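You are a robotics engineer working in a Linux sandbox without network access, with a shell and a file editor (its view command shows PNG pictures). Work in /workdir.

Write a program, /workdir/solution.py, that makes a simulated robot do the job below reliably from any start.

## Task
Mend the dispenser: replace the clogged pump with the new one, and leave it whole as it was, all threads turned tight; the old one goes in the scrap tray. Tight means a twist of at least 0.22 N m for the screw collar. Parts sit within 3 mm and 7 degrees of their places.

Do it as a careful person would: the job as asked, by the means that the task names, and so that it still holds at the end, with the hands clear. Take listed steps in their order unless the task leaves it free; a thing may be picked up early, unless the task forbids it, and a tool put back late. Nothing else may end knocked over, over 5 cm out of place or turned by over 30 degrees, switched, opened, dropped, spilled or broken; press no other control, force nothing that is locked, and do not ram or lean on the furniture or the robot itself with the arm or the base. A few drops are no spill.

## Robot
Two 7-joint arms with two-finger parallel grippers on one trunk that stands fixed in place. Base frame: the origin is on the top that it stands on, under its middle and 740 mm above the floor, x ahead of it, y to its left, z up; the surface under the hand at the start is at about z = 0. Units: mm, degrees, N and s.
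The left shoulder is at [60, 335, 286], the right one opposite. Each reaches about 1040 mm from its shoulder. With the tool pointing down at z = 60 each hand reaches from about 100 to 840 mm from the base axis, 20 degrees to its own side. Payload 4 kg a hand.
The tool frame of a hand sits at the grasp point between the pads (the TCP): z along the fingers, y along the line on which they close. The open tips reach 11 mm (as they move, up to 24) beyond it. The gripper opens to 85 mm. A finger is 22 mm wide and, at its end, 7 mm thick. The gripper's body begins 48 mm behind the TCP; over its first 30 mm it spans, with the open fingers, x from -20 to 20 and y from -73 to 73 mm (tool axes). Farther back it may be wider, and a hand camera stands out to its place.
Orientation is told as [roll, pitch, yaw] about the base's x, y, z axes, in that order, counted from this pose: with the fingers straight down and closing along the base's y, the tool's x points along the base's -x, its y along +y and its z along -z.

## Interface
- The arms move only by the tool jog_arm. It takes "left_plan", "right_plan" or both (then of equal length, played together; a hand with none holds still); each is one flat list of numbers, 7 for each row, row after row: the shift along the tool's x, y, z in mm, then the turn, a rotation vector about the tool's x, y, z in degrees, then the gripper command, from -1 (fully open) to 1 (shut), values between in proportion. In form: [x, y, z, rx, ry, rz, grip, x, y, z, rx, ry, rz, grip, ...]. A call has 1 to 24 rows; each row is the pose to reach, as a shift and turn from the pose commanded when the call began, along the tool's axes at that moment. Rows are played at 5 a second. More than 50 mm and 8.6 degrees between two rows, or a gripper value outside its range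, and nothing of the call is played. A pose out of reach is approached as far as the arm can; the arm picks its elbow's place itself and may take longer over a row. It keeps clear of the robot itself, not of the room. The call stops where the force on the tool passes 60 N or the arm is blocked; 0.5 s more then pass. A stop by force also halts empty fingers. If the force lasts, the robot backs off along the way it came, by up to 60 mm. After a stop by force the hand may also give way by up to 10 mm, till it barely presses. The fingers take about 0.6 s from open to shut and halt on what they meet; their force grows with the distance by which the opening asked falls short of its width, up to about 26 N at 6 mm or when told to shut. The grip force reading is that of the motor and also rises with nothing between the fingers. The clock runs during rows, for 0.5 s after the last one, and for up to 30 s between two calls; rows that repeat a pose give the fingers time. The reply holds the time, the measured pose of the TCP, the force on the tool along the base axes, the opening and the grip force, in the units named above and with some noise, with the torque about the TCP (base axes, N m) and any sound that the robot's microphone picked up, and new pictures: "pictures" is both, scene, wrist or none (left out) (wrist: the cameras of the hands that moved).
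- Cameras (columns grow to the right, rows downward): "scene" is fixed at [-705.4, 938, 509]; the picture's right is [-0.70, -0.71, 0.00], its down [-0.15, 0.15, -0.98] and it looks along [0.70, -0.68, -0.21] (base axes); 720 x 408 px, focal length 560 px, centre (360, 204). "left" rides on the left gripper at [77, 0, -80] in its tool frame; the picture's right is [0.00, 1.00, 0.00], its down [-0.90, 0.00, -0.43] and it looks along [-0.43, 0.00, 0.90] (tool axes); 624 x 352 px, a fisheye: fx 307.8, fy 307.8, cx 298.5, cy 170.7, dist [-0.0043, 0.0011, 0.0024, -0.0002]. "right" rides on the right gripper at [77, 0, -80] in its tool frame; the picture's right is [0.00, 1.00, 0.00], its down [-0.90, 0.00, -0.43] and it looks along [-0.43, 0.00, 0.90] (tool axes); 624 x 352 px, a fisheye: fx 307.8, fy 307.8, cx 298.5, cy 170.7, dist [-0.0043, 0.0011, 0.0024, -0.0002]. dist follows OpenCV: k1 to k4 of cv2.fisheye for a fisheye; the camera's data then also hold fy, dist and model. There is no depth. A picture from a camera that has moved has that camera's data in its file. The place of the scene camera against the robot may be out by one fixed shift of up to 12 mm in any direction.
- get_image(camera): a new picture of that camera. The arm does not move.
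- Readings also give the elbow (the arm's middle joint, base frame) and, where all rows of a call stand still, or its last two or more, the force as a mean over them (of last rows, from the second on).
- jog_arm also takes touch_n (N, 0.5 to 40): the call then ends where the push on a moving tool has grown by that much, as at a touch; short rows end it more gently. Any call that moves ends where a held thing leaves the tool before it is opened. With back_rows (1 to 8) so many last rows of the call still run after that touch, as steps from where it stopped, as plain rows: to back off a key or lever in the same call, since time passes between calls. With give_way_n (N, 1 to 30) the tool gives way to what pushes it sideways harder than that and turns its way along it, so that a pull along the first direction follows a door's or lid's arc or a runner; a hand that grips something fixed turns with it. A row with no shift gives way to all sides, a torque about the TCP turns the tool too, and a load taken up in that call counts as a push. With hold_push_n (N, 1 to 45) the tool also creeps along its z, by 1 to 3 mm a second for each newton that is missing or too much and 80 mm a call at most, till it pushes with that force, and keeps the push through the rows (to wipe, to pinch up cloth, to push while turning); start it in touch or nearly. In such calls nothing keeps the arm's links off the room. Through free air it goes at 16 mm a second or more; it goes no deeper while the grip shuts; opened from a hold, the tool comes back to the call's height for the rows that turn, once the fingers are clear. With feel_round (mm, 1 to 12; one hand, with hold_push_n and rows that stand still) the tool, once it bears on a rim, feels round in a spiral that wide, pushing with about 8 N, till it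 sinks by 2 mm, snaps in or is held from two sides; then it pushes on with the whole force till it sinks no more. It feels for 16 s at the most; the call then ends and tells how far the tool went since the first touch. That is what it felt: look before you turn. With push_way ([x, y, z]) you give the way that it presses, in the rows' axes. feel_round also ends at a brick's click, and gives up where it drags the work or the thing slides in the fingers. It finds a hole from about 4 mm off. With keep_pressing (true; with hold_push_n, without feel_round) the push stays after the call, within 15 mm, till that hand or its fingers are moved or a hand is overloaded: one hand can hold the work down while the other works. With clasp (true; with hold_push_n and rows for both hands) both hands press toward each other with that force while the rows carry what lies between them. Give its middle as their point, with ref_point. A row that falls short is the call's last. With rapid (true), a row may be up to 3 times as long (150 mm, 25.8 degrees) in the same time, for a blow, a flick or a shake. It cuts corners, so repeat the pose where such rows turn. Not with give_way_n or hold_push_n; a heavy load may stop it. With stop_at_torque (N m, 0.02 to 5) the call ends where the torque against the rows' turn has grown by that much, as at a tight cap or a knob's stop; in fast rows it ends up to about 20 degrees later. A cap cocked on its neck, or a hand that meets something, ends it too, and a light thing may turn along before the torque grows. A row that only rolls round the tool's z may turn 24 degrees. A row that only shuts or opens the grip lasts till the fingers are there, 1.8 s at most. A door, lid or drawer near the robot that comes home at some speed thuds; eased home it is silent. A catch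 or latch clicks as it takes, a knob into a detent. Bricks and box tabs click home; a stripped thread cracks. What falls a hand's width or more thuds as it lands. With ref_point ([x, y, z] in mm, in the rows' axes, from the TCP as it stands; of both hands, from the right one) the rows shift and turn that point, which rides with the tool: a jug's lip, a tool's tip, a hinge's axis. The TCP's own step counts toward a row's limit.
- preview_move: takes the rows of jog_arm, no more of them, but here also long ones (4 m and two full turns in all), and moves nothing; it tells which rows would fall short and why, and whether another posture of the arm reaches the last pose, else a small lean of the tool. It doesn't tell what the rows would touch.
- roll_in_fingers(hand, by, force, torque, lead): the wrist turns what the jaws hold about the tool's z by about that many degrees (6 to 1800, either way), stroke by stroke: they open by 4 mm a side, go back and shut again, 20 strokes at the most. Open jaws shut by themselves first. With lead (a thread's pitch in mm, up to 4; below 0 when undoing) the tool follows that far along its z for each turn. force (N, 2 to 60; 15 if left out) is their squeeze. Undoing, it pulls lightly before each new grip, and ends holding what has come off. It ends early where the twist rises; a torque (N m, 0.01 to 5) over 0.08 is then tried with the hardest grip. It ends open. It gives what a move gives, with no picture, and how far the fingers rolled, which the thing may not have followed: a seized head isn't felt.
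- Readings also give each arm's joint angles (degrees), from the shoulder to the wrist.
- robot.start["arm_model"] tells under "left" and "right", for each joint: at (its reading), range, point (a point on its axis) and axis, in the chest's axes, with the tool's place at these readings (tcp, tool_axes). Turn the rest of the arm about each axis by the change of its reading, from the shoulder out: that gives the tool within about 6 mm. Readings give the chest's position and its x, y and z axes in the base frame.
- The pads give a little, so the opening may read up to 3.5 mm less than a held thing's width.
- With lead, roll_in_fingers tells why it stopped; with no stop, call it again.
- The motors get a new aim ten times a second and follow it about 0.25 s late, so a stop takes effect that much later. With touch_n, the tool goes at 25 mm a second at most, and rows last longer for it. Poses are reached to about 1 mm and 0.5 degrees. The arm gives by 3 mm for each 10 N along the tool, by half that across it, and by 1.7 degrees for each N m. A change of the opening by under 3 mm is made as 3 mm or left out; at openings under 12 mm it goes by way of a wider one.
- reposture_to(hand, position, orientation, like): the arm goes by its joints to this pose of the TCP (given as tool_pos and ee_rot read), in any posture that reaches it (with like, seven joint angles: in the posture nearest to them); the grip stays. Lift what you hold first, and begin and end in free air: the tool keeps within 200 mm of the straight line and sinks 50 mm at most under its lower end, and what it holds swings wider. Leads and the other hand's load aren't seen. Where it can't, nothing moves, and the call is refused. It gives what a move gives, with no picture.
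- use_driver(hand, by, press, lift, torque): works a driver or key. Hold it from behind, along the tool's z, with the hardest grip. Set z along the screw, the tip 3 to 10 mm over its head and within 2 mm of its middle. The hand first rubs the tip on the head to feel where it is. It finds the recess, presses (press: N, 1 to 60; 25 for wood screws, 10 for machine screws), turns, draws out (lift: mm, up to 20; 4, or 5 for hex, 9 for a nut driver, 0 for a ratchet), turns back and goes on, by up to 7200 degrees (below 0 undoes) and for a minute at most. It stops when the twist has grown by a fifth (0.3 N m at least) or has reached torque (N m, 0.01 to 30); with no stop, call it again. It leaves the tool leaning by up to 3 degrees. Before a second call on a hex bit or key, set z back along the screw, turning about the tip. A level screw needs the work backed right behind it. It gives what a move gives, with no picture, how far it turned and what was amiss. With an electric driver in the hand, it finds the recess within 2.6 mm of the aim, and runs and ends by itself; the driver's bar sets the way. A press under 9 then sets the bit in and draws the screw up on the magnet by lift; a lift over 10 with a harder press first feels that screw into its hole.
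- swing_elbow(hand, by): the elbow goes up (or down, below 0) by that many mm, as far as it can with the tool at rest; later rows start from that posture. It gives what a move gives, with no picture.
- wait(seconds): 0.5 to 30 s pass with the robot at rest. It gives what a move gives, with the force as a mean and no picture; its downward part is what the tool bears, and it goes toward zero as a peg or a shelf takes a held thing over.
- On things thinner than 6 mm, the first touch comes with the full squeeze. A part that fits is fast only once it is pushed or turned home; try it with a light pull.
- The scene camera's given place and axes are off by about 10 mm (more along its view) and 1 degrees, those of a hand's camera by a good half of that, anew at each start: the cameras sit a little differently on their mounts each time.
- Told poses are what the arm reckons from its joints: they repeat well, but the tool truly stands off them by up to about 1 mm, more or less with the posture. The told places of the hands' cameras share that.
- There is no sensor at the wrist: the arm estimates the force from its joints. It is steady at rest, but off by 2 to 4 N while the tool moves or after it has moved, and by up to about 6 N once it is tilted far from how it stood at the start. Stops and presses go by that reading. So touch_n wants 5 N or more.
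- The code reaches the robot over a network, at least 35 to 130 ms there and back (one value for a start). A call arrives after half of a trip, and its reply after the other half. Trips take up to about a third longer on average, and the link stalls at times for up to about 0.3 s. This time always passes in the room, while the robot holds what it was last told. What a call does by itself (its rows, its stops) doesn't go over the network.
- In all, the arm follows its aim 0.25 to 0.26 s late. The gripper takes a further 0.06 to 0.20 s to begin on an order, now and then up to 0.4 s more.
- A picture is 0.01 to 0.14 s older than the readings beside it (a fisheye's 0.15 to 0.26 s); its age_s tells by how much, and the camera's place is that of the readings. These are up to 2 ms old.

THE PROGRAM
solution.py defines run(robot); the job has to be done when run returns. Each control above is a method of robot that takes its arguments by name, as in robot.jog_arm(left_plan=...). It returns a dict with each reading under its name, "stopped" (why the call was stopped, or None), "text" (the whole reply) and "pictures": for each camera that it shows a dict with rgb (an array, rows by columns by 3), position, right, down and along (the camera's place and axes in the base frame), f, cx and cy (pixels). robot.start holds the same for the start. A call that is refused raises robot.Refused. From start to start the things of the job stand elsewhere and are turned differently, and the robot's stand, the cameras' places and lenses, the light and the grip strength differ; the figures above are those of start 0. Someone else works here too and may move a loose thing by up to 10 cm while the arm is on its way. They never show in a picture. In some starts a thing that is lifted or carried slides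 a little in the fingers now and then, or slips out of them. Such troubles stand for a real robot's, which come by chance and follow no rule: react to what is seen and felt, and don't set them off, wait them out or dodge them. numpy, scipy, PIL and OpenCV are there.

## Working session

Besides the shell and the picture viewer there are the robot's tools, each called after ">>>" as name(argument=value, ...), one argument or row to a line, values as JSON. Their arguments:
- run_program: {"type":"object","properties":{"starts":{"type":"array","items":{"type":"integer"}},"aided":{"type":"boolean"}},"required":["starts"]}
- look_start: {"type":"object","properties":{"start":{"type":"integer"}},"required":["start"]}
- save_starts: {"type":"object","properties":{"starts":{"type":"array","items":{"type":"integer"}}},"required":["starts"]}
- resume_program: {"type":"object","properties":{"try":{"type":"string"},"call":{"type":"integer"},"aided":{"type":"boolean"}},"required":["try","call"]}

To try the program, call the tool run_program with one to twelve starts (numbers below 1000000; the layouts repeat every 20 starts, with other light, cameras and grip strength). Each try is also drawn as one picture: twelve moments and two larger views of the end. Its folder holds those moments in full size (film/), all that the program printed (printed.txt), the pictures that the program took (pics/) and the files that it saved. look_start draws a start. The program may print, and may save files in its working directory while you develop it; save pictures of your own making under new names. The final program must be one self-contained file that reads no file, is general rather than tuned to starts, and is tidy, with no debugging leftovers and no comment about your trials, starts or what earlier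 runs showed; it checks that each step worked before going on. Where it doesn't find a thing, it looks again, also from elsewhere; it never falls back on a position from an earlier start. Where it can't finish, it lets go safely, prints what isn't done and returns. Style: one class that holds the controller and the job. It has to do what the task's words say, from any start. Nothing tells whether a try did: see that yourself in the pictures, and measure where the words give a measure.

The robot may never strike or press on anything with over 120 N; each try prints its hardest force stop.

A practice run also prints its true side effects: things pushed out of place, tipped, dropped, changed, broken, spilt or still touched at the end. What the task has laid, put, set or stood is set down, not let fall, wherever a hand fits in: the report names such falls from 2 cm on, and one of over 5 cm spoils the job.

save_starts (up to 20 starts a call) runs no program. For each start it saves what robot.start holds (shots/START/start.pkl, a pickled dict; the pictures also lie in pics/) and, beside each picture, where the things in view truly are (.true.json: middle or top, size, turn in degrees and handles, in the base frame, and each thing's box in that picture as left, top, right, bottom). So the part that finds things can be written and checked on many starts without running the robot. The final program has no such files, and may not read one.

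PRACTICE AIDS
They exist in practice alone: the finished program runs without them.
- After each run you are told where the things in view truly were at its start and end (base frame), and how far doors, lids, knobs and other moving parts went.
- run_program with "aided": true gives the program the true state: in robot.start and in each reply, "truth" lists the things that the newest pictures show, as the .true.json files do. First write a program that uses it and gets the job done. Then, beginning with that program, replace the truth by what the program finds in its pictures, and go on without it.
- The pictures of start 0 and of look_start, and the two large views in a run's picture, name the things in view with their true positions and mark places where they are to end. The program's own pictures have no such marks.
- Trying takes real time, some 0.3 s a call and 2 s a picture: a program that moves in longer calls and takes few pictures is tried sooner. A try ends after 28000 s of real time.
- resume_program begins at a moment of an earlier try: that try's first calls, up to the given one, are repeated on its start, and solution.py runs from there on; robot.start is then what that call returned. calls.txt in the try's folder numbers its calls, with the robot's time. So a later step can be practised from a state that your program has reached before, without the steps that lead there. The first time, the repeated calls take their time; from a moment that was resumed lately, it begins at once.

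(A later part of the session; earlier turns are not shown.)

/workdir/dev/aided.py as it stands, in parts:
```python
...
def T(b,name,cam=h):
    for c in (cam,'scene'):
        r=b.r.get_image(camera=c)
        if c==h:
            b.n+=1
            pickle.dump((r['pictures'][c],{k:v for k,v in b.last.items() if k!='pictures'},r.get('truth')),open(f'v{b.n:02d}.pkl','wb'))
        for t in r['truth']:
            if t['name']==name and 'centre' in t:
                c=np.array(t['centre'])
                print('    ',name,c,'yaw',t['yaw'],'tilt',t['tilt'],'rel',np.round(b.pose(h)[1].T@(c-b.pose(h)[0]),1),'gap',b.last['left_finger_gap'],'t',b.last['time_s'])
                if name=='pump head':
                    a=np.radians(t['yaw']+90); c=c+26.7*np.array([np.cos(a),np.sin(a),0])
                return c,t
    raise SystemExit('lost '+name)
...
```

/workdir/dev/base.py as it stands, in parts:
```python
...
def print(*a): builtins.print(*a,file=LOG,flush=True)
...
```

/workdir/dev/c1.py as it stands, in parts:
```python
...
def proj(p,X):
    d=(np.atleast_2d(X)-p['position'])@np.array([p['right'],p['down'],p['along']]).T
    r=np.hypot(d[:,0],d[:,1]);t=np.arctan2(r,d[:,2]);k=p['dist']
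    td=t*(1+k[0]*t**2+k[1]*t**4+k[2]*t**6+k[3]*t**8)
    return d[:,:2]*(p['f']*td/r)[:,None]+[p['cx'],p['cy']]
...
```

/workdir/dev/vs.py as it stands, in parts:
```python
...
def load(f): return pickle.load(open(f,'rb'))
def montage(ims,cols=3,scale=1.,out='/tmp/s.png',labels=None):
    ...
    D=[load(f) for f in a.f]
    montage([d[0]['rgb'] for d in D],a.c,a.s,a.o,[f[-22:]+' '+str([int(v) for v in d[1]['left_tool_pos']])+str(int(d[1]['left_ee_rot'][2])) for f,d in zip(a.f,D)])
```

View /tmp/s.png

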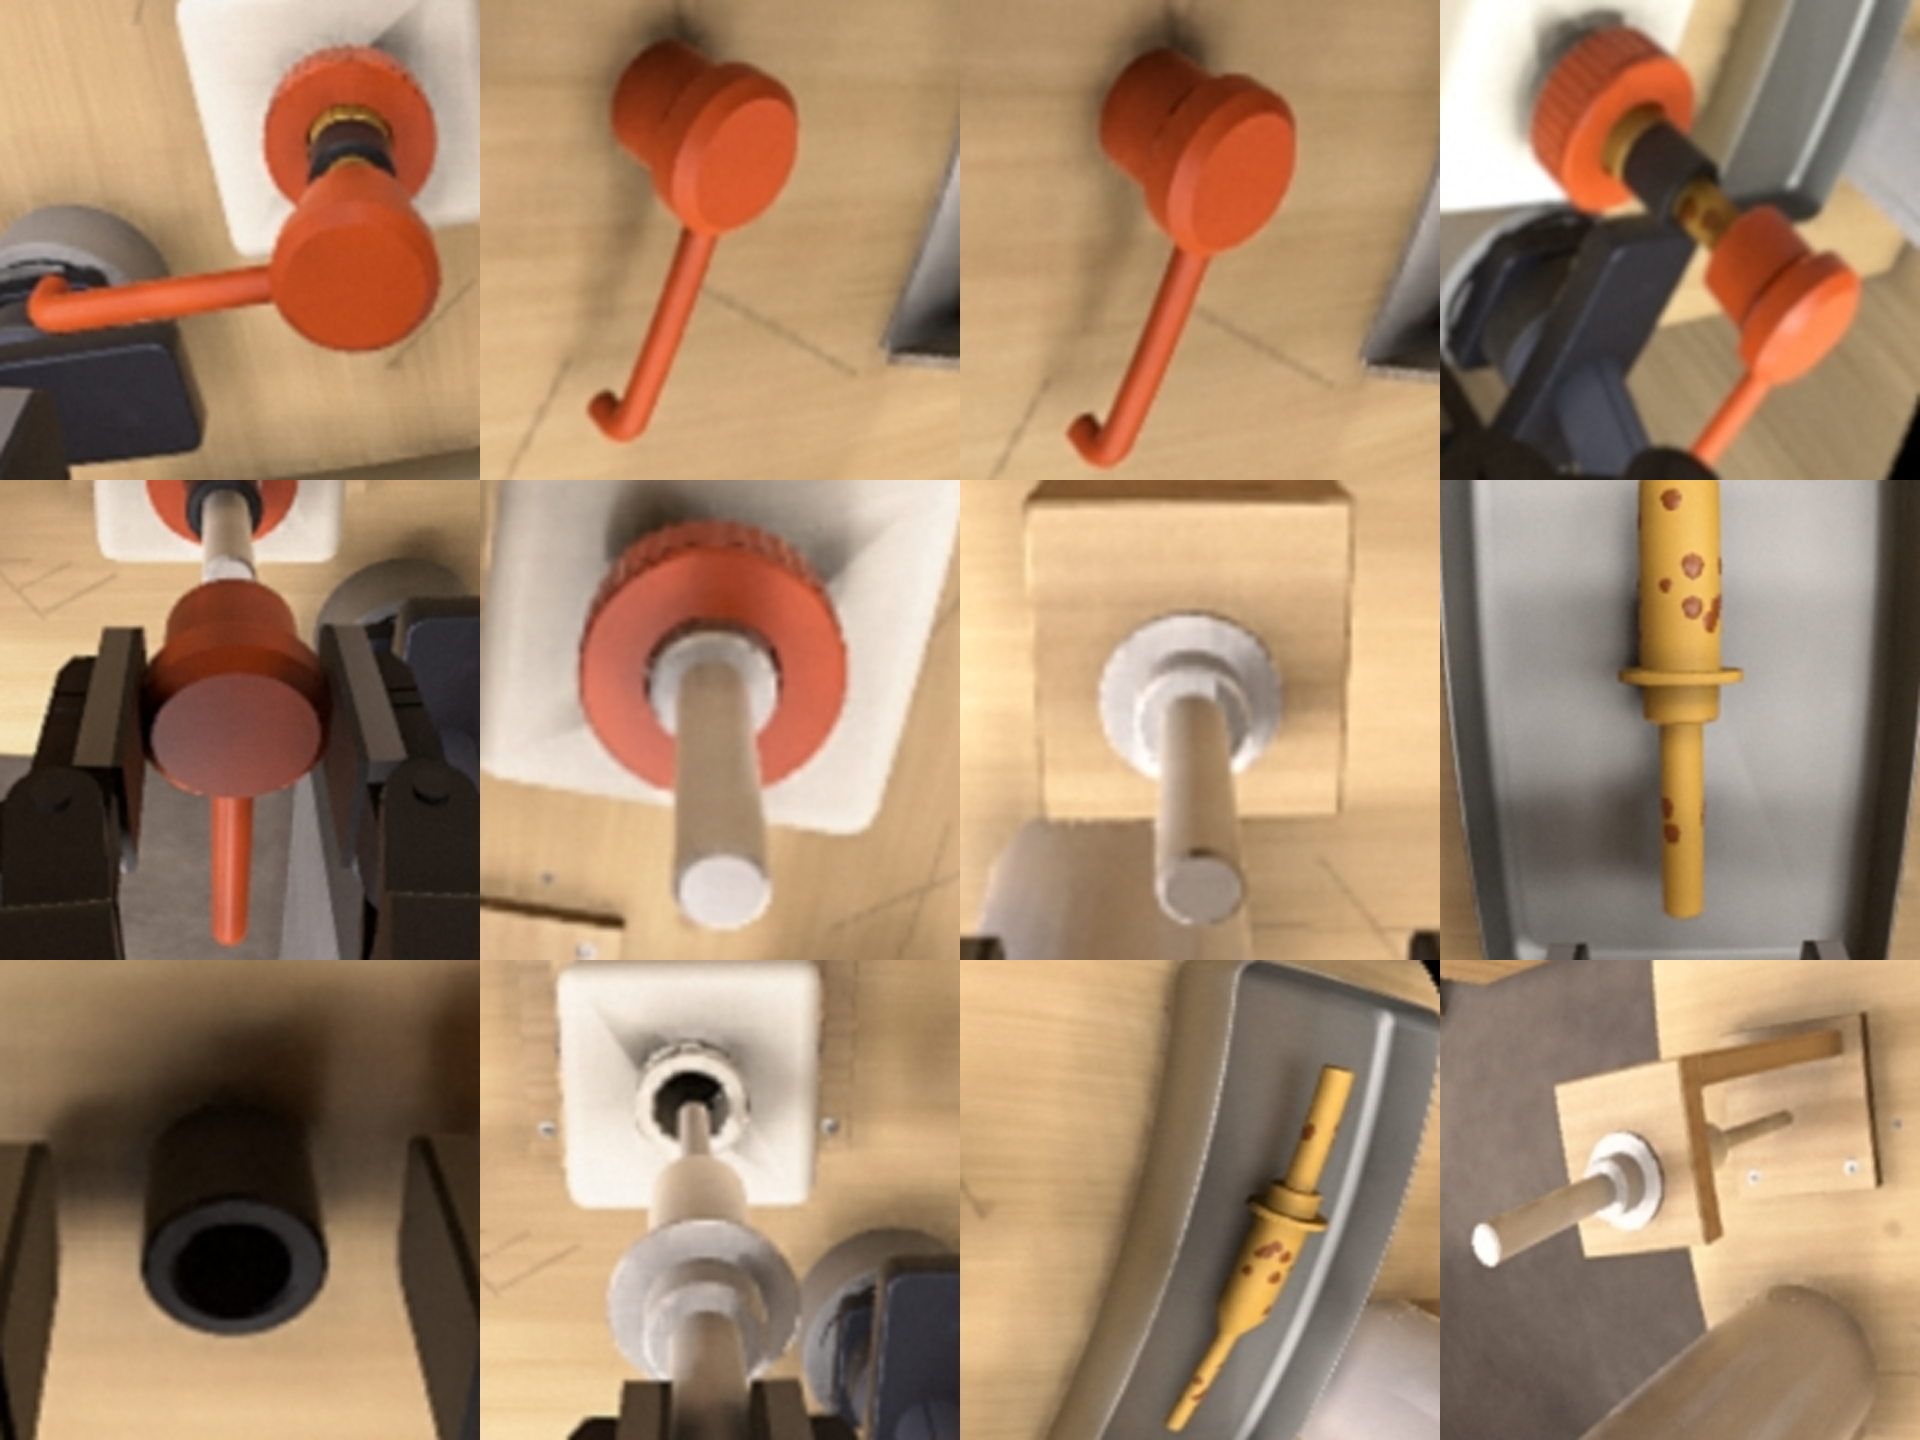

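```bash
cd /workdir; cat > dev/vis.py <<'E'
import numpy as np, cv2
from scipy.spatial.transform import Rotation
from scipy.optimize import least_squares
from scipy.ndimage import map_coordinates
def euler(r=0,p=0,y=0): return Rotation.from_euler('xyz',[r,p,y],degrees=True).as_matrix()
def turn(v): return Rotation.from_rotvec(v,degrees=True).as_matrix()
def ramp(v,a,b): return np.clip((v-a)/(b-a),0,1)
def circle(r,z,n=24):
    a=np.arange(n)*2*np.pi/n
    return np.c_[r*np.cos(a),r*np.sin(a),np.full(n,float(z))]
def lathe(*prof): return np.vstack([circle(r,z) for r,z in prof])
def rod(r,a,b):
    a,b=np.array(a,float),np.array(b,float);L=np.linalg.norm(b-a)
    return Rotation.align_vectors([b-a],[[0,0,1]])[0].apply(lathe((r,0),(r,L)))+a
def box(xs,ys,zs): return np.array([[x,y,z] for x in xs for y in ys for z in zs],float)
def head(d=(12.5,16,15.5,28,14,3.6,23,66,23,66.5,13,17)):
    rs,rc,zc,zb,rt,rn,z0,x1,z1,x2,z2,zs=d
    return [lathe((rs,0),(rs,18)),lathe((rc-2,zc),(rc,zs),(rc,zb),(rt,31)),rod(rn,(10,0,z0),(40,0,z0+(z1-z0)*30/(x1-10))),rod(rn,(40,0,z0+(z1-z0)*30/(x1-10)),(x1,0,z1)),rod(rn,(x1,0,z1),(x2,0,z2))]
COLLAR=[lathe((23.3,0),(23.3,17),(22,19))]
CH={'orange':(1,-1.6,.6),'black':(-.6,0,0),'white':(-.75,0,1),'ochre':(0,1,-1.3),'grey':(-1,0,1)}
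def tip(g): return np.interp(g,[21,32,47,60,85],[24.3,23.4,21.4,19.1,11])
def fingers(g):
    e,h=tip(g),g/2
    one=[box((-11,11),(h,h+8),(e-38,e)),np.vstack([box((-8,8),(h+6,h+13),(e-16,)),box((-14,14),(h+3,h+30),(e-46,))]),
         np.vstack([box((-20,20),(h+3,h+36),(e-44,)),box((-20,20),(8,73),(-78,))])]
    return one+[p*[1,-1,1] for p in one]
class V:
    def __init__(s): s.mount=np.zeros(6)
    def view(s,p,r):
        v=dict(p);v['axes']=np.c_[p['right'],p['down'],p['along']];v['image']=cv2.GaussianBlur(p['rgb'].astype(np.float32),(0,0),.7)
        R=euler(*r['left_ee_rot'])@np.diag([-1,1,-1.])
        v['hidden']=cv2.dilate(s.paint(v,[q@R.T+r['left_tool_pos'] for q in fingers(r['left_finger_gap'])]),np.ones((9,9),np.uint8))
        v['r']=r
        return v
    def project(s,v,X,mount=None):
        m=s.mount if mount is None else mount
        d=((X-v['position'])@v['axes']-m[:3])@turn(m[3:])
        r=np.hypot(d[...,0],d[...,1])+1e-9;t=np.arctan2(r,d[...,2])
        td=t*np.polyval([*v['dist'][::-1],1],t*t)
        return d[...,:2]*(td/r)[...,None]*[v['f'],v['fy']]+[v['cx'],v['cy']]
    def paint(s,v,pieces):
        m=np.zeros(v['rgb'].shape[:2],np.uint8)
        for q in pieces:
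            cv2.fillConvexPoly(m,cv2.convexHull(np.int32(np.round(16*s.project(v,q)))),1,shift=4)
        return m
    def outline(s,v,pieces,R,t,cover=()):
        """points of the silhouette in the part's frame, with their pixels and outward normals"""
        hulls=[]
        for q in [p@R.T+t for p in pieces]+list(cover):
            u=s.project(v,q);i=cv2.convexHull(np.float32(u),returnPoints=False)[:,0]
            e=np.roll(u[i],-1,0)-u[i];L=np.linalg.norm(e,axis=1)+1e-9
            hulls.append((q[i],u[i],np.c_[e[:,1],-e[:,0]]/L[:,None],L))
        P,N=[],[]
        for q,u,n,L in hulls[:len(pieces)]:
            c=np.r_[0,np.cumsum(L)];a=np.arange(0,c[-1],2.5);k=np.searchsorted(c,a,'right')-1
            P.append(q[k]+((a-c[k])/L[k])[:,None]*(np.roll(q,-1,0)-q)[k]);N.append(n[k])
        P,N=np.vstack(P),np.vstack(N);U=s.project(v,P)
        keep=s.sample(v['hidden'],U,1)==0
        for _,u,n,_ in hulls: keep&=((U+1.5*N)@n.T-(u*n).sum(1)).max(1)>0
        return (P[keep]-t)@R,U[keep],N[keep]
    @staticmethod
    def sample(im,U,outside=0): return map_coordinates(im,[U[...,1],U[...,0]],order=1,cval=outside)
    def edges(s,v,col,U,N,reach):
        o=np.arange(-reach-1,reach+1.1,.5)
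        if col not in v: v[col]=v['image']@np.float32(CH[col])
        prof=s.sample(v[col],U[:,None]+o[:,None]*N[:,None],np.nan)
        drop=np.nan_to_num(prof[:,:-4]-prof[:,4:]);o=o[2:-2]
        k=np.argmax(drop*(1-.5*(o/reach)**2),1).clip(1,len(o)-2);i=np.arange(len(k))
        a,b,c=drop[i,k-1],drop[i,k],drop[i,k+1]
        off=o[k]+.25*np.clip((c-a)/np.maximum(2*b-a-c,1e-3),-2,2)
        return off,ramp(b,5,20)
    def fit(s,views,things,x0,spread,calibrate=False,reaches=(8,6,4,3,2.5,2.5)):
        """things: (pieces,colour,place(x)->(R,t))"""
        x0=np.r_[x0,s.mount] if calibrate else np.array(x0,float);x=x0.copy()
        spread=np.r_[spread,[5,5,5,.6,.6,.6]] if calibrate else np.array(spread,float)
        for reach in reaches:
            marks=[];placed=[[q@pl(x)[0].T+pl(x)[1] for q in pc] for pc,_,pl in things]
            for v in views:
                for j,(pc,col,pl) in enumerate(things):
                    if col is None: continue
                    P,U,N=s.outline(v,pc,*pl(x),[q for k,o in enumerate(placed) if k>j or (k<j and things[k][1]==col) for q in o])
                    if len(P)==0: continue
                    off,w=s.edges(v,col,U,N,reach)
                    marks.append((v,j,P,U+off[:,None]*N,N,w))
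            if not marks: return x,0
            def miss(x):
                poses=[pl(x) for _,_,pl in things]
                return np.concatenate([((s.project(v,P@poses[j][0].T+poses[j][1],x[-6:] if calibrate else None)-E)*N).sum(1) for v,j,P,E,N,w in marks])
            w=np.concatenate([m[-1] for m in marks]);e=miss(x)
            J=np.array([(miss(x+d)-e)/.05 for d in .05*np.eye(len(x))]).T;d=np.zeros(len(x))
            for _ in range(5):
                k=w/(1+((e+J@d)/(reach/4))**2)
                d=np.linalg.solve(J.T@(J*k[:,None])+np.diag(2/spread**2),-J.T@(k*e)-2*(x-x0)/spread**2)
            x=x+d
            if calibrate: s.mount=x[-6:]
        s.marks=marks;s.res=e+J@d
        return x,float(np.mean(w*(abs(s.res)<1.2)))
E
cat > dev/t1.py <<'E'
import sys;sys.path.insert(0,'dev')
from vs import *
from vis import *
import glob,time
np.set_printoptions(precision=2,suppress=True,linewidth=200)
ims=[];M={}
for d in sorted(glob.glob('runs/013_start*')):
    if d.endswith('17'):continue
    s=V();raw=[load(f'{d}/v{i:02d}.pkl') for i in (2,3,5,6,7)]
    vs=[s.view(*r[:2]) for r in raw]
    th=[(COLLAR,'orange',lambda x:(np.eye(3),np.r_[x[:2],137])),([lathe((10.5,156),(10.5,183)),lathe((6,183),(6,204))],None,lambda x:(np.eye(3),np.r_[x[:2],0])),(head(),'orange',lambda x:(euler(0,x[3],x[2]),np.r_[x[:2],204]))]
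    t=time.time()
    x,q=s.fit(vs,th,[156,102,178,1],[10,10,10,2],True,(20,14,10,6,4,3,2.5,2.5))
    print(d[-8:],x,round(q,2),np.median(abs(s.res)).round(2),round(time.time()-t,2));M[d]=s.mount
    if len(ims)<12:
      for r in raw[1:4]:
        v=s.view(*r[:2]);im=v['rgb'].copy();im[cv2.morphologyEx(v['hidden'],cv2.MORPH_GRADIENT,np.ones((2,2)))>0]=(0,255,255)
        for m in s.marks:
            if m[0]['rgb'] is v['rgb']:
                for e,w in zip(m[3],m[5]):
                    try: im[int(e[1]+.5),int(e[0]+.5)]=(0,255,0) if w>.5 else (0,0,255)
                    except: pass
        ims.append(im)
montage(ims,3);pickle.dump(M,open('/tmp/M.pkl','wb'))
E
python3 dev/t1.py
```

```text
_start11 [153.54 105.3  180.74   1.69  -4.03  -1.57  12.77  -0.25   0.01  -0.48] 0.88 0.52 0.1
_start12 [154.68 104.94 180.13   1.58   9.39  -5.94  -0.93  -0.24  -0.01  -0.29] 0.93 0.35 0.1
_start13 [154.21 105.66 180.21   1.79  -4.24  -0.42  -3.27  -0.24   0.43   0.44] 0.9 0.38 0.1
_start14 [152.75 105.25 180.39   1.55   2.38  -4.44  -8.67  -0.56  -0.31  -1.18] 0.92 0.43 0.1
_start15 [154.59 103.33 179.83   1.88   2.48   2.13   2.59  -0.03  -0.08  -0.03] 0.89 0.4 0.1
_start18 [153.5  105.95 179.98   1.41  -2.66   3.76  -8.03  -0.49   0.17   0.01] 0.86 0.44 0.1
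_start19 [154.32 104.3  179.98   1.35  -0.83  -4.29   5.02   0.38   0.48  -0.15] 0.87 0.49 0.1
3_start6 [153.87 105.62 180.14   1.48  -3.71   1.9   -5.26   0.64   0.12   0.24] 0.94 0.36 0.1
3_start7 [153.5  105.24 180.08   1.62   2.22   4.99  -1.24   0.13  -0.04  -0.15] 0.91 0.39 0.1
3_start8 [153.95 105.83 180.32   1.38  -0.56  -4.59  -4.07  -0.02   0.03  -0.42] 0.91 0.37 0.1
3_start9 [154.43 105.6  179.87   1.81  -3.03  -4.44  -1.24   0.14   0.53   0.01] 0.89 0.43 0.1
```

View /tmp/s.png

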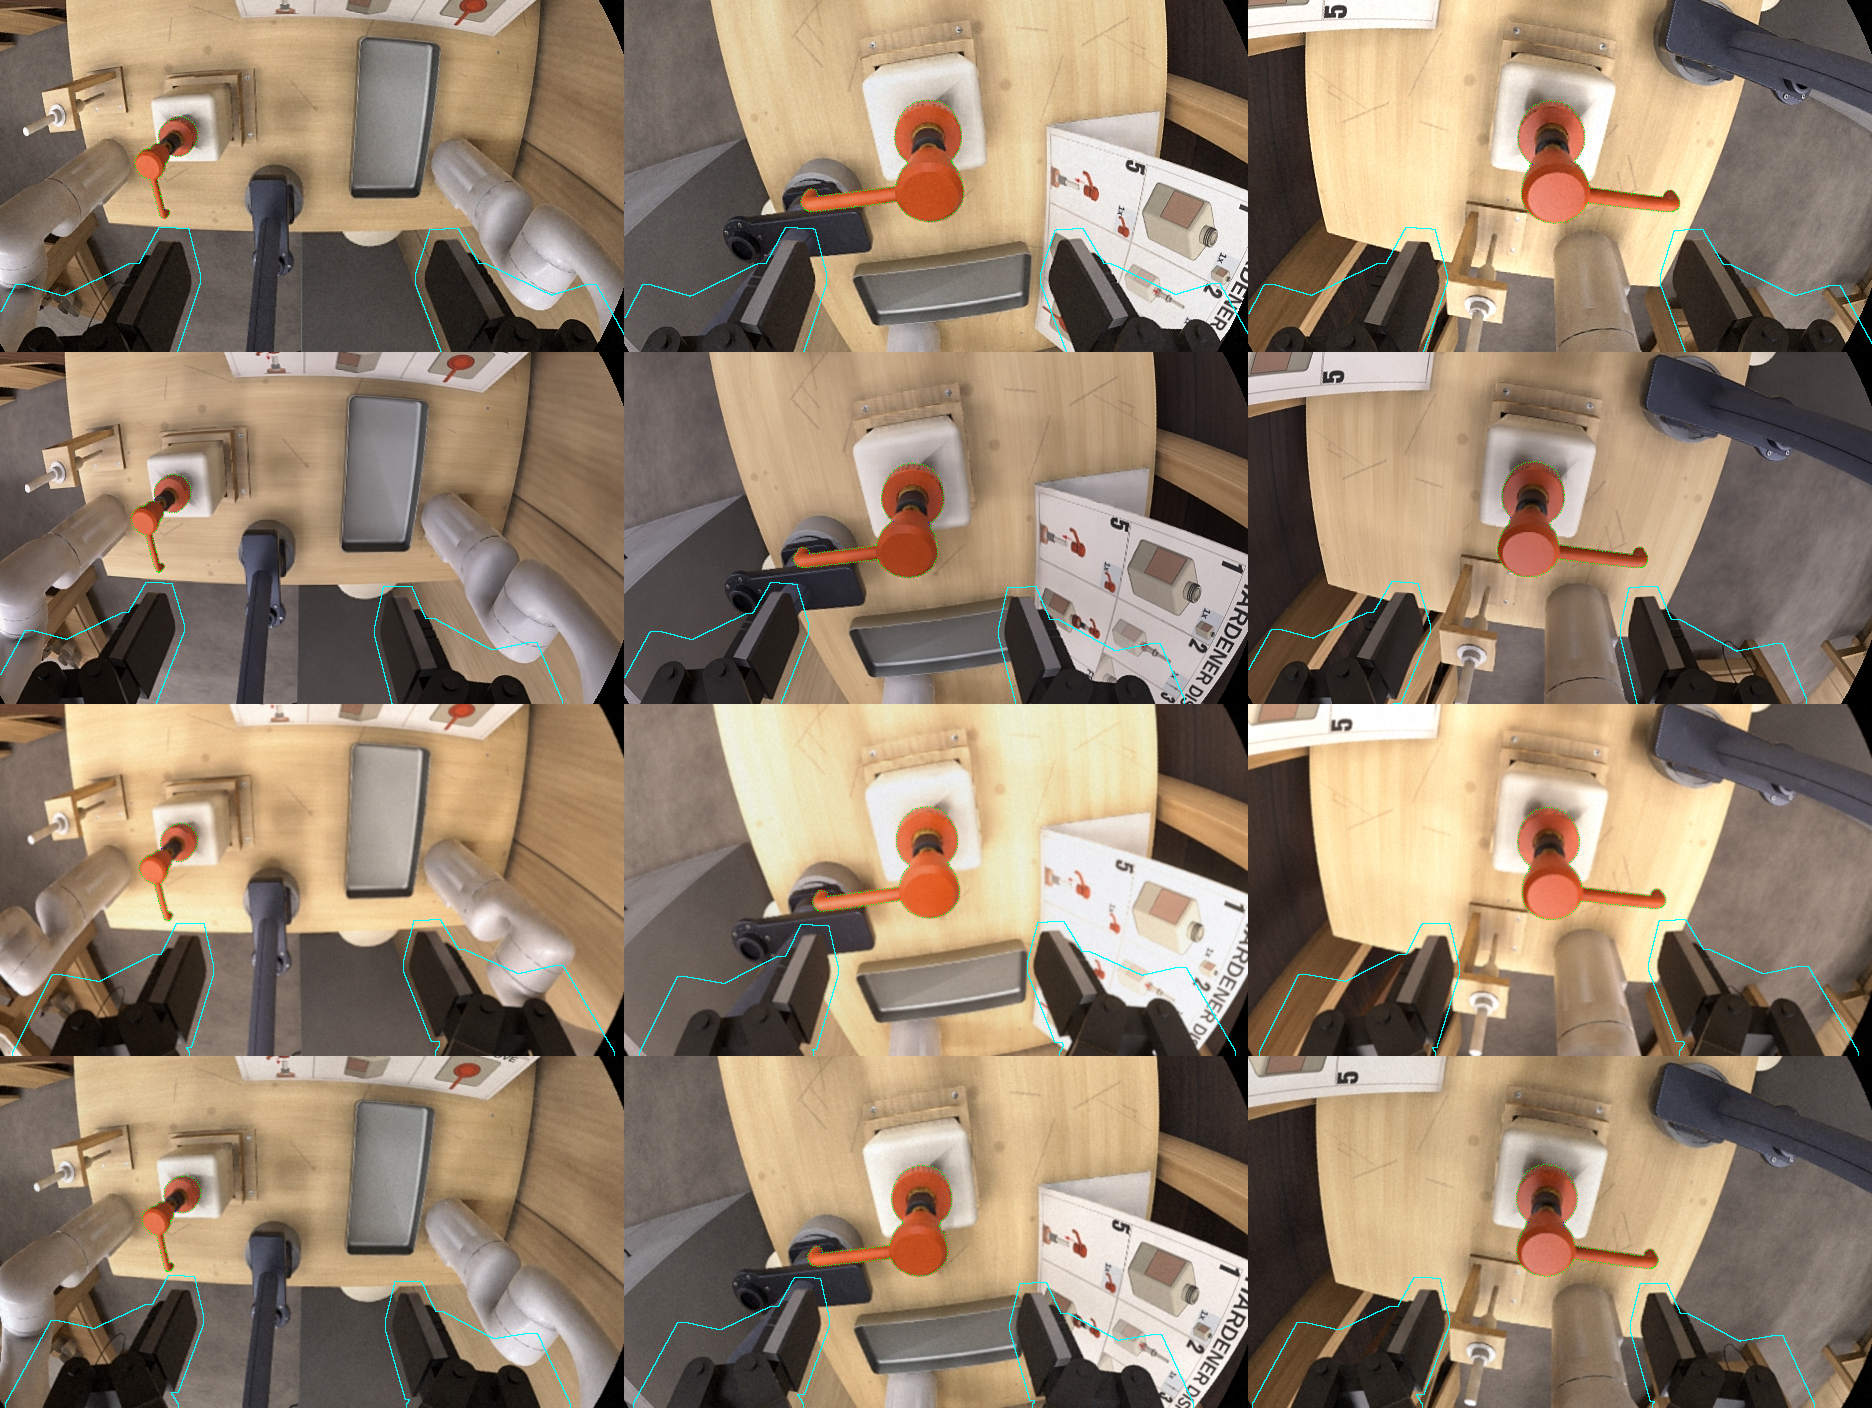

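```bash
cd /workdir; cat > dev/t2.py <<'E'
import sys;sys.path.insert(0,'dev')
from vs import *
from vis import *
import glob,time
from scipy.optimize import minimize
np.set_printoptions(precision=2,suppress=True,linewidth=200)
M=pickle.load(open('/tmp/M.pkl','rb'))
S=[]
for d in ['runs/013_start%d'%k for k in (6,8,12,14,15)]:
    s=V();s.mount=M[d];vs=[s.view(*load(f'{d}/v{i:02d}.pkl')[:2]) for i in (2,3,5,6,7)]
    ex=[s.view(*load(f'{d}/v{i:02d}.pkl')[:2]) for i in (9,11,15,19)]
    S.append((s,vs,ex,M[d]))
def cost(p,show=False):
    H=head(p[:12]);C=[lathe((p[12],0),(p[12],p[13]),(p[14],19))];c=[]
    for s,vs,ex,m in S:
        s.mount=m.copy()
        th=[(C,'orange',lambda x:(np.eye(3),np.r_[x[:2],p[15]])),([lathe((10.5,156),(10.5,183)),lathe((6,183),(6,204))],None,lambda x:(np.eye(3),np.r_[x[:2],0])),(H,'orange',lambda x:(euler(0,x[3],x[2]),np.r_[x[:2],p[16]]))]
        x,q=s.fit(vs,th,[154,105,180,1.5],[10,10,10,2],True,(6,3,2.5));c.append(np.mean(np.log1p((s.res/.6)**2)))
        for v,x0 in zip(ex,([154,105,242],[370,160,0],[370,160,0],[370,160,0])):
            x2,q2=s.fit([v],[(H,'orange',lambda x:(euler(0,x[4],x[3]),x[:3]))],[*x0,180,0],[10,10,3,10,1 if x0[2] else .01],False,(10,5,3,2.5));c.append(.4*np.mean(np.log1p((s.res/.6)**2)))
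            if show: print('   ',x2,q2)
        if show: print(x,q)
    return np.mean(c)
p=np.array([12.5,16,15.5,28,14,3.6,23,66,23,66.5,13,17,23.3,17,22,137,204.])
best=cost(p)
for st in (1,.5,.25,.25):
    for i in range(len(p)):
        for sg in (1,-1):
            for _ in range(3):
                q=p.copy();q[i]+=sg*st;c=cost(q)
                if c<best:p,best=q,c
                else:break
    print(best,p,flush=True)
cost(p,True)
E
time timeout 550 python3 dev/t2.py
```

```text
0.17109382865309153 [ 12.5  16.   13.5  28.   12.    3.6  24.   65.   23.   67.5  13.   20.   23.3  18.   22.  137.  204. ]
0.16280517392604957 [ 12.5  16.   15.   28.   12.5   3.6  24.   65.   23.   67.5  12.5  20.5  23.3  18.5  22.  137.  204.5]
0.15554804270772235 [ 12.5   16.    15.    27.75  12.5    3.85  23.75  64.25  23.    67.5   12.5   20.75  23.3   18.75  22.   137.   204.5 ]
0.15549072313123088 [ 12.5   16.    14.75  27.75  12.5    3.85  23.75  64.25  23.    67.5   12.5   20.75  23.3   18.75  22.   137.   204.5 ]
    [153.7  105.8  243.02 179.78   1.17] 0.9632827043533325
    [372.36 160.52   1.54 179.8    0.  ] 0.9462196826934814
    [372.27 159.45   1.2  180.25  -0.  ] 0.9101428985595703
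    [371.89 158.3    0.44 180.51  -0.  ] 0.9288816452026367
[153.85 105.57 180.2    1.46  -3.68   2.34  -5.49   0.68   0.11   0.24] 0.9825708866119385
    [153.68 105.21 242.08 181.56   0.51] 0.8991168141365051
    [370.42 160.51   0.19 181.49   0.  ] 0.9433491826057434
    [371.02 159.8    1.72 181.9   -0.  ] 0.9713864326477051
    [370.81 159.18   0.35 181.98  -0.  ] 0.9852341413497925
[153.99 105.79 180.43   1.47  -0.49  -4.29  -4.53  -0.01   0.02  -0.46] 0.9724963903427124
    [154.75 105.32 242.66 179.68   1.62] 0.872290313243866
    [372.02 160.05   0.91 180.01   0.  ] 0.9123415350914001
    [371.7  159.92   0.43 180.6   -0.  ] 0.902256965637207
    [372.09 158.88   0.73 180.92  -0.  ] 0.9151369333267212
[154.64 104.95 180.21   1.66   9.35  -5.62  -1.19  -0.22  -0.    -0.32] 0.9812125563621521
    [153.68 104.86 243.05 179.85   1.56] 0.8955184817314148
    [370.05 159.51   1.08 180.06   0.  ] 0.9346699118614197
    [370.05 158.35   0.04 180.49  -0.  ] 0.9106939435005188
    [371.57 157.84   0.18 180.76  -0.  ] 0.9443179368972778
[152.67 105.23 180.5    1.44   2.32  -4.13  -8.86  -0.55  -0.3   -1.24] 0.9726108908653259
    [153.98 104.24 243.29 179.15   0.77] 0.9847390651702881
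    [370.8  159.48   0.8  179.09   0.  ] 0.970118522644043
    [371.68 158.64   0.83 179.48   0.  ] 0.9389612078666687
    [371.41 158.32   0.3  179.68  -0.  ] 0.9800652861595154
[154.63 103.36 179.88   1.77   2.51   2.67   2.12   0.04  -0.1   -0.04] 0.9691420197486877
real	0m56.476s
user	0m56.483s
sys	0m0.096s
```

```bash
cd /workdir; sed -i 's/d=(12.5,16,15.5,28,14,3.6,23,66,23,66.5,13,17)/d=(12.5,16,14.75,27.75,12.5,3.85,23.75,64.25,23,67.5,12.5,20.75)/; s/COLLAR=\[lathe((23.3,0),(23.3,17),(22,19))\]/COLLAR=[lathe((23.3,0),(23.3,19))]/' dev/vis.py
cat > dev/t3.py <<'E'
import sys;sys.path.insert(0,'dev')
from vs import *
from vis import *
import glob,time
np.set_printoptions(precision=1,suppress=True,linewidth=220)
M={}
def tr(t,n):
    for x in t or []:
        if x['name']==n and 'centre' in x:
            c=np.array(x['centre'])
            if n=='pump head': a=np.radians(x['yaw']+90);c=c+26.7*np.array([np.cos(a),np.sin(a),0]);return c,x['yaw']+270
            return c,0
    return None,None
SL=[lathe((10.5,0),(10.5,20))]
for d in sorted(glob.glob('runs/013_start*')):
    if d.endswith('17'):continue
    s=V();raw=[load(f) for f in sorted(glob.glob(d+'/v*.pkl'))];raw=[r for r in raw if 'dist' in r[0]]
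    vs=[s.view(*raw[i-1][:2]) for i in (2,3,5,6,7)]
    th=[(COLLAR,'orange',lambda x:(np.eye(3),np.r_[x[:2],137])),([lathe((10.5,156),(10.5,183)),lathe((6,183),(6,204))],None,lambda x:(np.eye(3),np.r_[x[:2],0])),(head(),'orange',lambda x:(euler(0,x[3],x[2]),np.r_[x[:2],204.5]))]
    x,q=s.fit(vs,th,[156,102,178,1],[10,10,10,2],True,(20,14,10,6,4,3,2.5,2.5));M[d]=s.mount
    print(d[-8:],x,round(q,2))
    for n,pc,col,zg in (('screw collar',COLLAR,'orange',30),('stroke sleeve',SL,'black',27),('pump head',head(),'orange',35)):
        o=[]
        for r in raw[30:]:
            c,yaw=tr(r[2],n);T=np.array(r[1]['left_tool_pos'])
            if c is None or c[2]>20 or np.linalg.norm((c-T)[:2])>6 or T[2]>170: continue
            v=s.view(*r[:2])
            x,q=s.fit([v],[(pc,col,lambda x:(euler(0,0,x[2]),np.r_[x[:2],x[3]]))],[c[0]+2,c[1]-1,yaw+2,0],[10,10,10,.05])
            o.append(f'z{T[2]:.0f} {x[:2]-c[:2]} {q:.2f}')
        print('    ',n,*o,sep=' | ')
    # stem after tightening
    st=[r for r in raw[36:] if abs(r[1]['left_tool_pos'][2]-250)<2 and r[1]['left_finger_gap']>55]
    if st:
        vs=[s.view(*r[:2]) for r in st]
        for sub in ([0],[1],[2],[0,1,2]):
            w=[vs[i] for i in sub]
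            x,q=s.fit(w,[th[0],([lathe((10.5,156),(10.5,163)),lathe((6,163),(6,221))],None,th[1][2])],[154,105],[10,10])
            x2,q2=s.fit(w,[([circle(5.7,221)],'white',th[1][2])],x,[3,3],reaches=(5,4,3,2.5))
            print('      collar',x,round(q,2),'stem',x2,round(q2,2),end='')
        print(tr(st[-1][2],'new pump')[0])
    st=[r for r in raw[24:31] if abs(r[1]['left_tool_pos'][1]-305)<4 and r[1]['left_finger_gap']>40]
    vs=[s.view(*r[:2]) for r in st];pl=th[1][2]
    for sub in ([0],[1],[2],[3],[0,1,2]):
        x,q=s.fit([vs[i] for i in sub],[([circle(17,145)],'white',pl),([lathe((10.5,145),(10.5,156)),lathe((6,156),(6,213))],None,pl),([circle(5.7,214)],'white',pl)],[196,303],[10,10])
        print('      new',x,round(q,2),end='')
    print()
pickle.dump(M,open('/tmp/M.pkl','wb'))
E
python3 dev/t3.py
```

```text
_start11 [153.5 105.2 180.7   1.6  -3.8  -1.2  12.9  -0.3  -0.   -0.5] 0.93
     | screw collar | z150 [-0.3  2.1] 0.89 | z74 [-1.5  1.3] 0.61 | z30 [-2.1 -0.1] 0.44
     | stroke sleeve | z146 [1.  1.5] 1.00 | z72 [-0.1  0.4] 0.94 | z27 [-1.2 -0.2] 0.62
     | pump head | z154 [-0.1  0.2] 0.97 | z80 [-1.2 -0. ] 0.78 | z35 [-2.1  0.1] 0.51
      collar [153.4 105.2] 1.0 stem [153.7 104.2] 0.48      collar [154.1 104.7] 0.99 stem [152.1 104. ] 0.77      collar [153.9 104.3] 1.0 stem [152.8 105.6] 0.94      collar [153.8 104.8] 0.91 stem [152.9 104.9] 0.47[154. 105. 122.]
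      new [194.5 306.6] 0.94      new [193.2 306.3] 0.63      new [194.4 305.1] 0.8      new [194.3 305.8] 0.64      new [194.1 305.8] 0.62
_start12 [154.6 104.9 180.2   1.6   9.3  -5.6  -1.2  -0.2   0.   -0.3] 0.98
     | screw collar | z151 [0.2 1.1] 0.77 | z75 [0.1 0.9] 0.75 | z30 [0.1 0.5] 0.60
     | stroke sleeve | z147 [0.1 0.9] 1.00 | z72 [0.3 0.9] 0.94 | z27 [-0.5  0.6] 0.65
     | pump head | z154 [1.  1.2] 0.93 | z80 [-0.1  1.4] 0.84 | z35 [-0.7  1.5] 0.63
      collar [154.4 105.2] 0.99 stem [154.2 105.4] 0.69      collar [154.5 104.9] 0.98 stem [153.  105.1] 0.67      collar [154.3 104.6] 1.0 stem [153.6 105.3] 0.83      collar [154.4 104.9] 0.99 stem [153.7 105.3] 0.65[154. 105. 122.]
      new [194.5 305.9] 0.99      new [194.2 306.3] 0.86      new [194.5 305.6] 0.96      new [194.4 306.2] 0.82      new [194.4 305.8] 0.94
_start13 [154.2 105.6 180.3   1.6  -4.2  -0.   -3.6  -0.2   0.4   0.4] 0.98
     | screw collar | z150 [0.5 1.4] 0.90 | z75 [-0.6  1.3] 0.86 | z30 [-0.7  0.8] 0.68
     | stroke sleeve | z146 [0.4 1.2] 1.00 | z72 [0.2 0.5] 0.97
     | pump head | z154 [-0.3  0.8] 0.99 | z80 [-0.5  0.3] 0.95 | z35 [-1.7  0.1] 0.82
      collar [154.2 105.4] 1.0 stem [153.8 104.4] 0.68      collar [154.5 105. ] 0.99 stem [152.2 104.6] 0.59      collar [154.1 105.6] 0.99 stem [152.7 106.2] 1.0      collar [154.3 105.3] 0.99 stem [152.8 105.8] 0.42[153. 105. 122.]
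      new [194.2 306.9] 0.95      new [193.5 306.5] 0.75      new [193.6 306.3] 0.92      new [193.9 306.2] 0.63      new [193.7 306.5] 0.86
_start14 [152.7 105.2 180.4   1.4   2.3  -4.1  -8.8  -0.5  -0.3  -1.2] 0.97
     | screw collar | z150 [-1.1  1.1] 0.85 | z75 [-1.6  1. ] 0.78 | z30 [-2.4  0.4] 0.59
     | stroke sleeve | z147 [-0.9  0.5] 1.00 | z72 [-1.4 -0.1] 0.94 | z27 [-2.4 -0.2] 0.68
     | pump head | z156 [-1.2 -0.3] 0.95 | z35 [-2.8 -0.6] 0.71
      collar [152.7 105.5] 0.99 stem [153.6 104.8] 0.71      collar [152.6 105.6] 0.98 stem [152.  105.4] 0.66      collar [152.9 105.5] 0.99 stem [153.1 106.7] 1.0      collar [152.8 105.5] 0.99 stem [153.2 105.8] 0.43[155. 105. 122.]
      new [193.2 306.4] 0.99      new [191.5 305.7] 0.85      new [192.6 306.1] 0.85      new [193.2 305.6] 0.69      new [192.5 306.1] 0.74
_start15 [154.6 103.4 179.9   1.7   2.5   2.6   2.    0.   -0.1  -0.1] 0.97
     | screw collar | z151 [ 1.4 -0.2] 0.89 | z75 [ 0.8 -0.6] 0.90 | z30 [ 0.2 -0.7] 0.68
     | stroke sleeve | z147 [ 1.3 -1.5] 1.00 | z72 [ 0.8 -1.8] 0.95 | z28 [ 0.5 -1.5] 0.68
     | pump head | z155 [ 1.  -0.5] 0.99 | z80 [ 1.  -1.8] 0.97 | z35 [ 0.  -0.9] 0.73
      collar [154.6 103.3] 1.0 stem [155.1 103.3] 0.69      collar [154.1 103.3] 1.0 stem [153.  103.4] 0.89      collar [154.6 103.7] 0.99 stem [154.3 105.2] 0.94      collar [154.5 103.4] 1.0 stem [154.1 104.4] 0.42[154. 105. 122.]
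      new [195.3 304.6] 0.99      new [195.5 304.2] 0.91      new [195.  304.5] 0.87      new [194.9 304.3] 0.77      new [195.3 304.4] 0.89
_start18 [153.4 105.9 180.1   1.3  -2.5   4.   -8.4  -0.5   0.1   0. ] 0.95
     | screw collar | z150 [-0.   1.4] 0.87 | z75 [-0.7  1.4] 0.87 | z30 [-1.2  1.6] 0.76
     | stroke sleeve | z147 [-0.6  1.3] 1.00 | z72 [-1.2  1.5] 0.98 | z28 [-0.9  1.2] 0.76
     | pump head | z154 [-1.   1.4] 0.96 | z80 [-1.3  1.4] 0.97 | z35 [-1.9  1.6] 0.87
      collar [153.  106.7] 1.0 stem [153. 106.] 0.68      collar [153.5 106.5] 0.99 stem [152.8 105.4] 0.89      collar [153.2 106.1] 0.99 stem [153.2 106.3] 1.0      collar [153.2 106.5] 0.99 stem [153.  105.9] 0.73[154. 104. 122.]
      new [193.5 306. ] 0.97      new [193.6 306.7] 0.88      new [193.2 306.1] 1.0      new [193.  306.3] 0.79      new [193.4 306.1] 0.91
_start19 [154.3 104.3 180.1   1.3  -0.6  -4.    4.5   0.4   0.4  -0.1] 0.95
     | screw collar
     | stroke sleeve
     | pump head
      new [194.8 304.2] 0.97      new [194.5 305.2] 0.95      new [193.8 304.8] 0.93      new [194.5 304.6] 0.59      new [194.4 304.6] 0.81
3_start6 [153.8 105.6 180.2   1.4  -3.6   2.3  -5.5   0.7   0.1   0.2] 0.98
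     | screw collar | z149 [1.4 0.4] 0.80 | z75 [-0.3  0.8] 0.80 | z30 [-0.8  0.7] 0.61
     | stroke sleeve | z146 [ 1.5 -0.2] 1.00 | z72 [-0.8  1.1] 0.90 | z27 [-0.3  0.1] 0.63
     | pump head | z154 [1.1 2. ] 0.97 | z80 [-1.3  0.7] 0.90 | z35 [-2.8  1. ] 0.61
      collar [153.3 105.9] 0.99 stem [154.1 104.8] 0.67      collar [153.5 105.6] 0.96 stem [152.9 105.5] 0.9      collar [153.6 105.3] 1.0 stem [153.2 105.7] 1.0      collar [153.4 105.6] 0.98 stem [153.2 105.6] 0.7[154. 104. 122.]
      new [194.5 306.6] 0.97      new [193.2 305.4] 0.79      new [193.7 305.1] 0.97      new [193.8 306.1] 0.85      new [193.5 305.5] 0.71
3_start7 [153.5 105.2 180.1   1.6   2.3   5.4  -1.6   0.2  -0.1  -0.2] 0.97
     | screw collar | z150 [-0.7 -0.2] 0.84 | z75 [-1.8 -0.3] 0.85 | z29 [-1.1 -0.1] 0.70
     | stroke sleeve | z147 [-0.3  1. ] 1.00 | z72 [-1.1  0.5] 0.95 | z27 [-1.6  0.6] 0.70
     | pump head | z155 [-1.1  0.2] 0.98 | z80 [-1.5 -0.1] 0.93 | z35 [-2.5  0.1] 0.76
      collar [154.1 105.3] 1.0 stem [154.  104.6] 0.74      collar [153.3 105.4] 0.99 stem [152.3 105.2] 0.94      collar [153.7 105.5] 1.0 stem [153.2 105.9] 1.0      collar [153.8 105.4] 1.0 stem [153.1 105.3] 0.56[154. 104. 122.]
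      new [193.1 306.6] 0.98      new [193.9 306. ] 0.89      new [193.2 306.2] 0.99      new [193.1 305.8] 0.87      new [193.4 306.3] 0.86
3_start8 [154.  105.8 180.4   1.5  -0.5  -4.3  -4.6  -0.    0.   -0.4] 0.97
     | screw collar | z149 [-0.   1.1] 0.93 | z75 [-0.7  0.6] 0.85 | z30 [-1.4  0.4] 0.68
     | stroke sleeve | z146 [0.4 0.1] 1.00 | z72 [-0.9  0.4] 0.97 | z27 [-1.1  0.1] 0.73
     | pump head | z155 [-0.3  1.7] 0.98 | z81 [-1.1  1.4] 0.93 | z35 [-2.2  1.8] 0.74
      collar [154.4 106.3] 1.0 stem [154.7 106.5] 0.76      collar [154.1 105.4] 0.99 stem [152.8 105.7] 0.66      collar [153.8 105.6] 1.0 stem [153.5 106.9] 1.0      collar [154.  105.6] 0.97 stem [153.7 106.6] 0.51[154. 105. 122.]
      new [194.6 307.3] 0.94      new [193.6 306.1] 0.89      new [193.6 305.8] 0.96      new [193.7 305.7] 0.66      new [193.7 306.2] 0.79
3_start9 [154.4 105.5 180.    1.7  -2.9  -4.2  -1.5   0.1   0.5  -0. ] 0.97
     | screw collar | z150 [-0.2  0.7] 0.88 | z75 [-0.6  0.9] 0.87 | z30 [-1.2  0.8] 0.70
     | stroke sleeve | z147 [0.4 1. ] 1.00 | z72 [-0.6  1. ] 0.97 | z26 [-0.2  0.8] 0.71
     | pump head | z155 [-0.4  1. ] 0.98 | z80 [-1.2  1.2] 0.95 | z35 [-1.8  1.1] 0.75
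      collar [154.  105.6] 1.0 stem [153.6 104.9] 0.62      collar [154.5 105.6] 1.0 stem [153.6 105.4] 0.83      collar [153.9 105.9] 1.0 stem [153.2 106. ] 0.99      collar [154.1 105.7] 1.0 stem [153.3 105.6] 0.67[154. 105. 122.]
      new [194.5 306. ] 0.98      new [194. 306.] 0.9      new [194.3 306.2] 0.96      new [194.1 306.1] 0.7      new [194.2 306.1] 0.94
```

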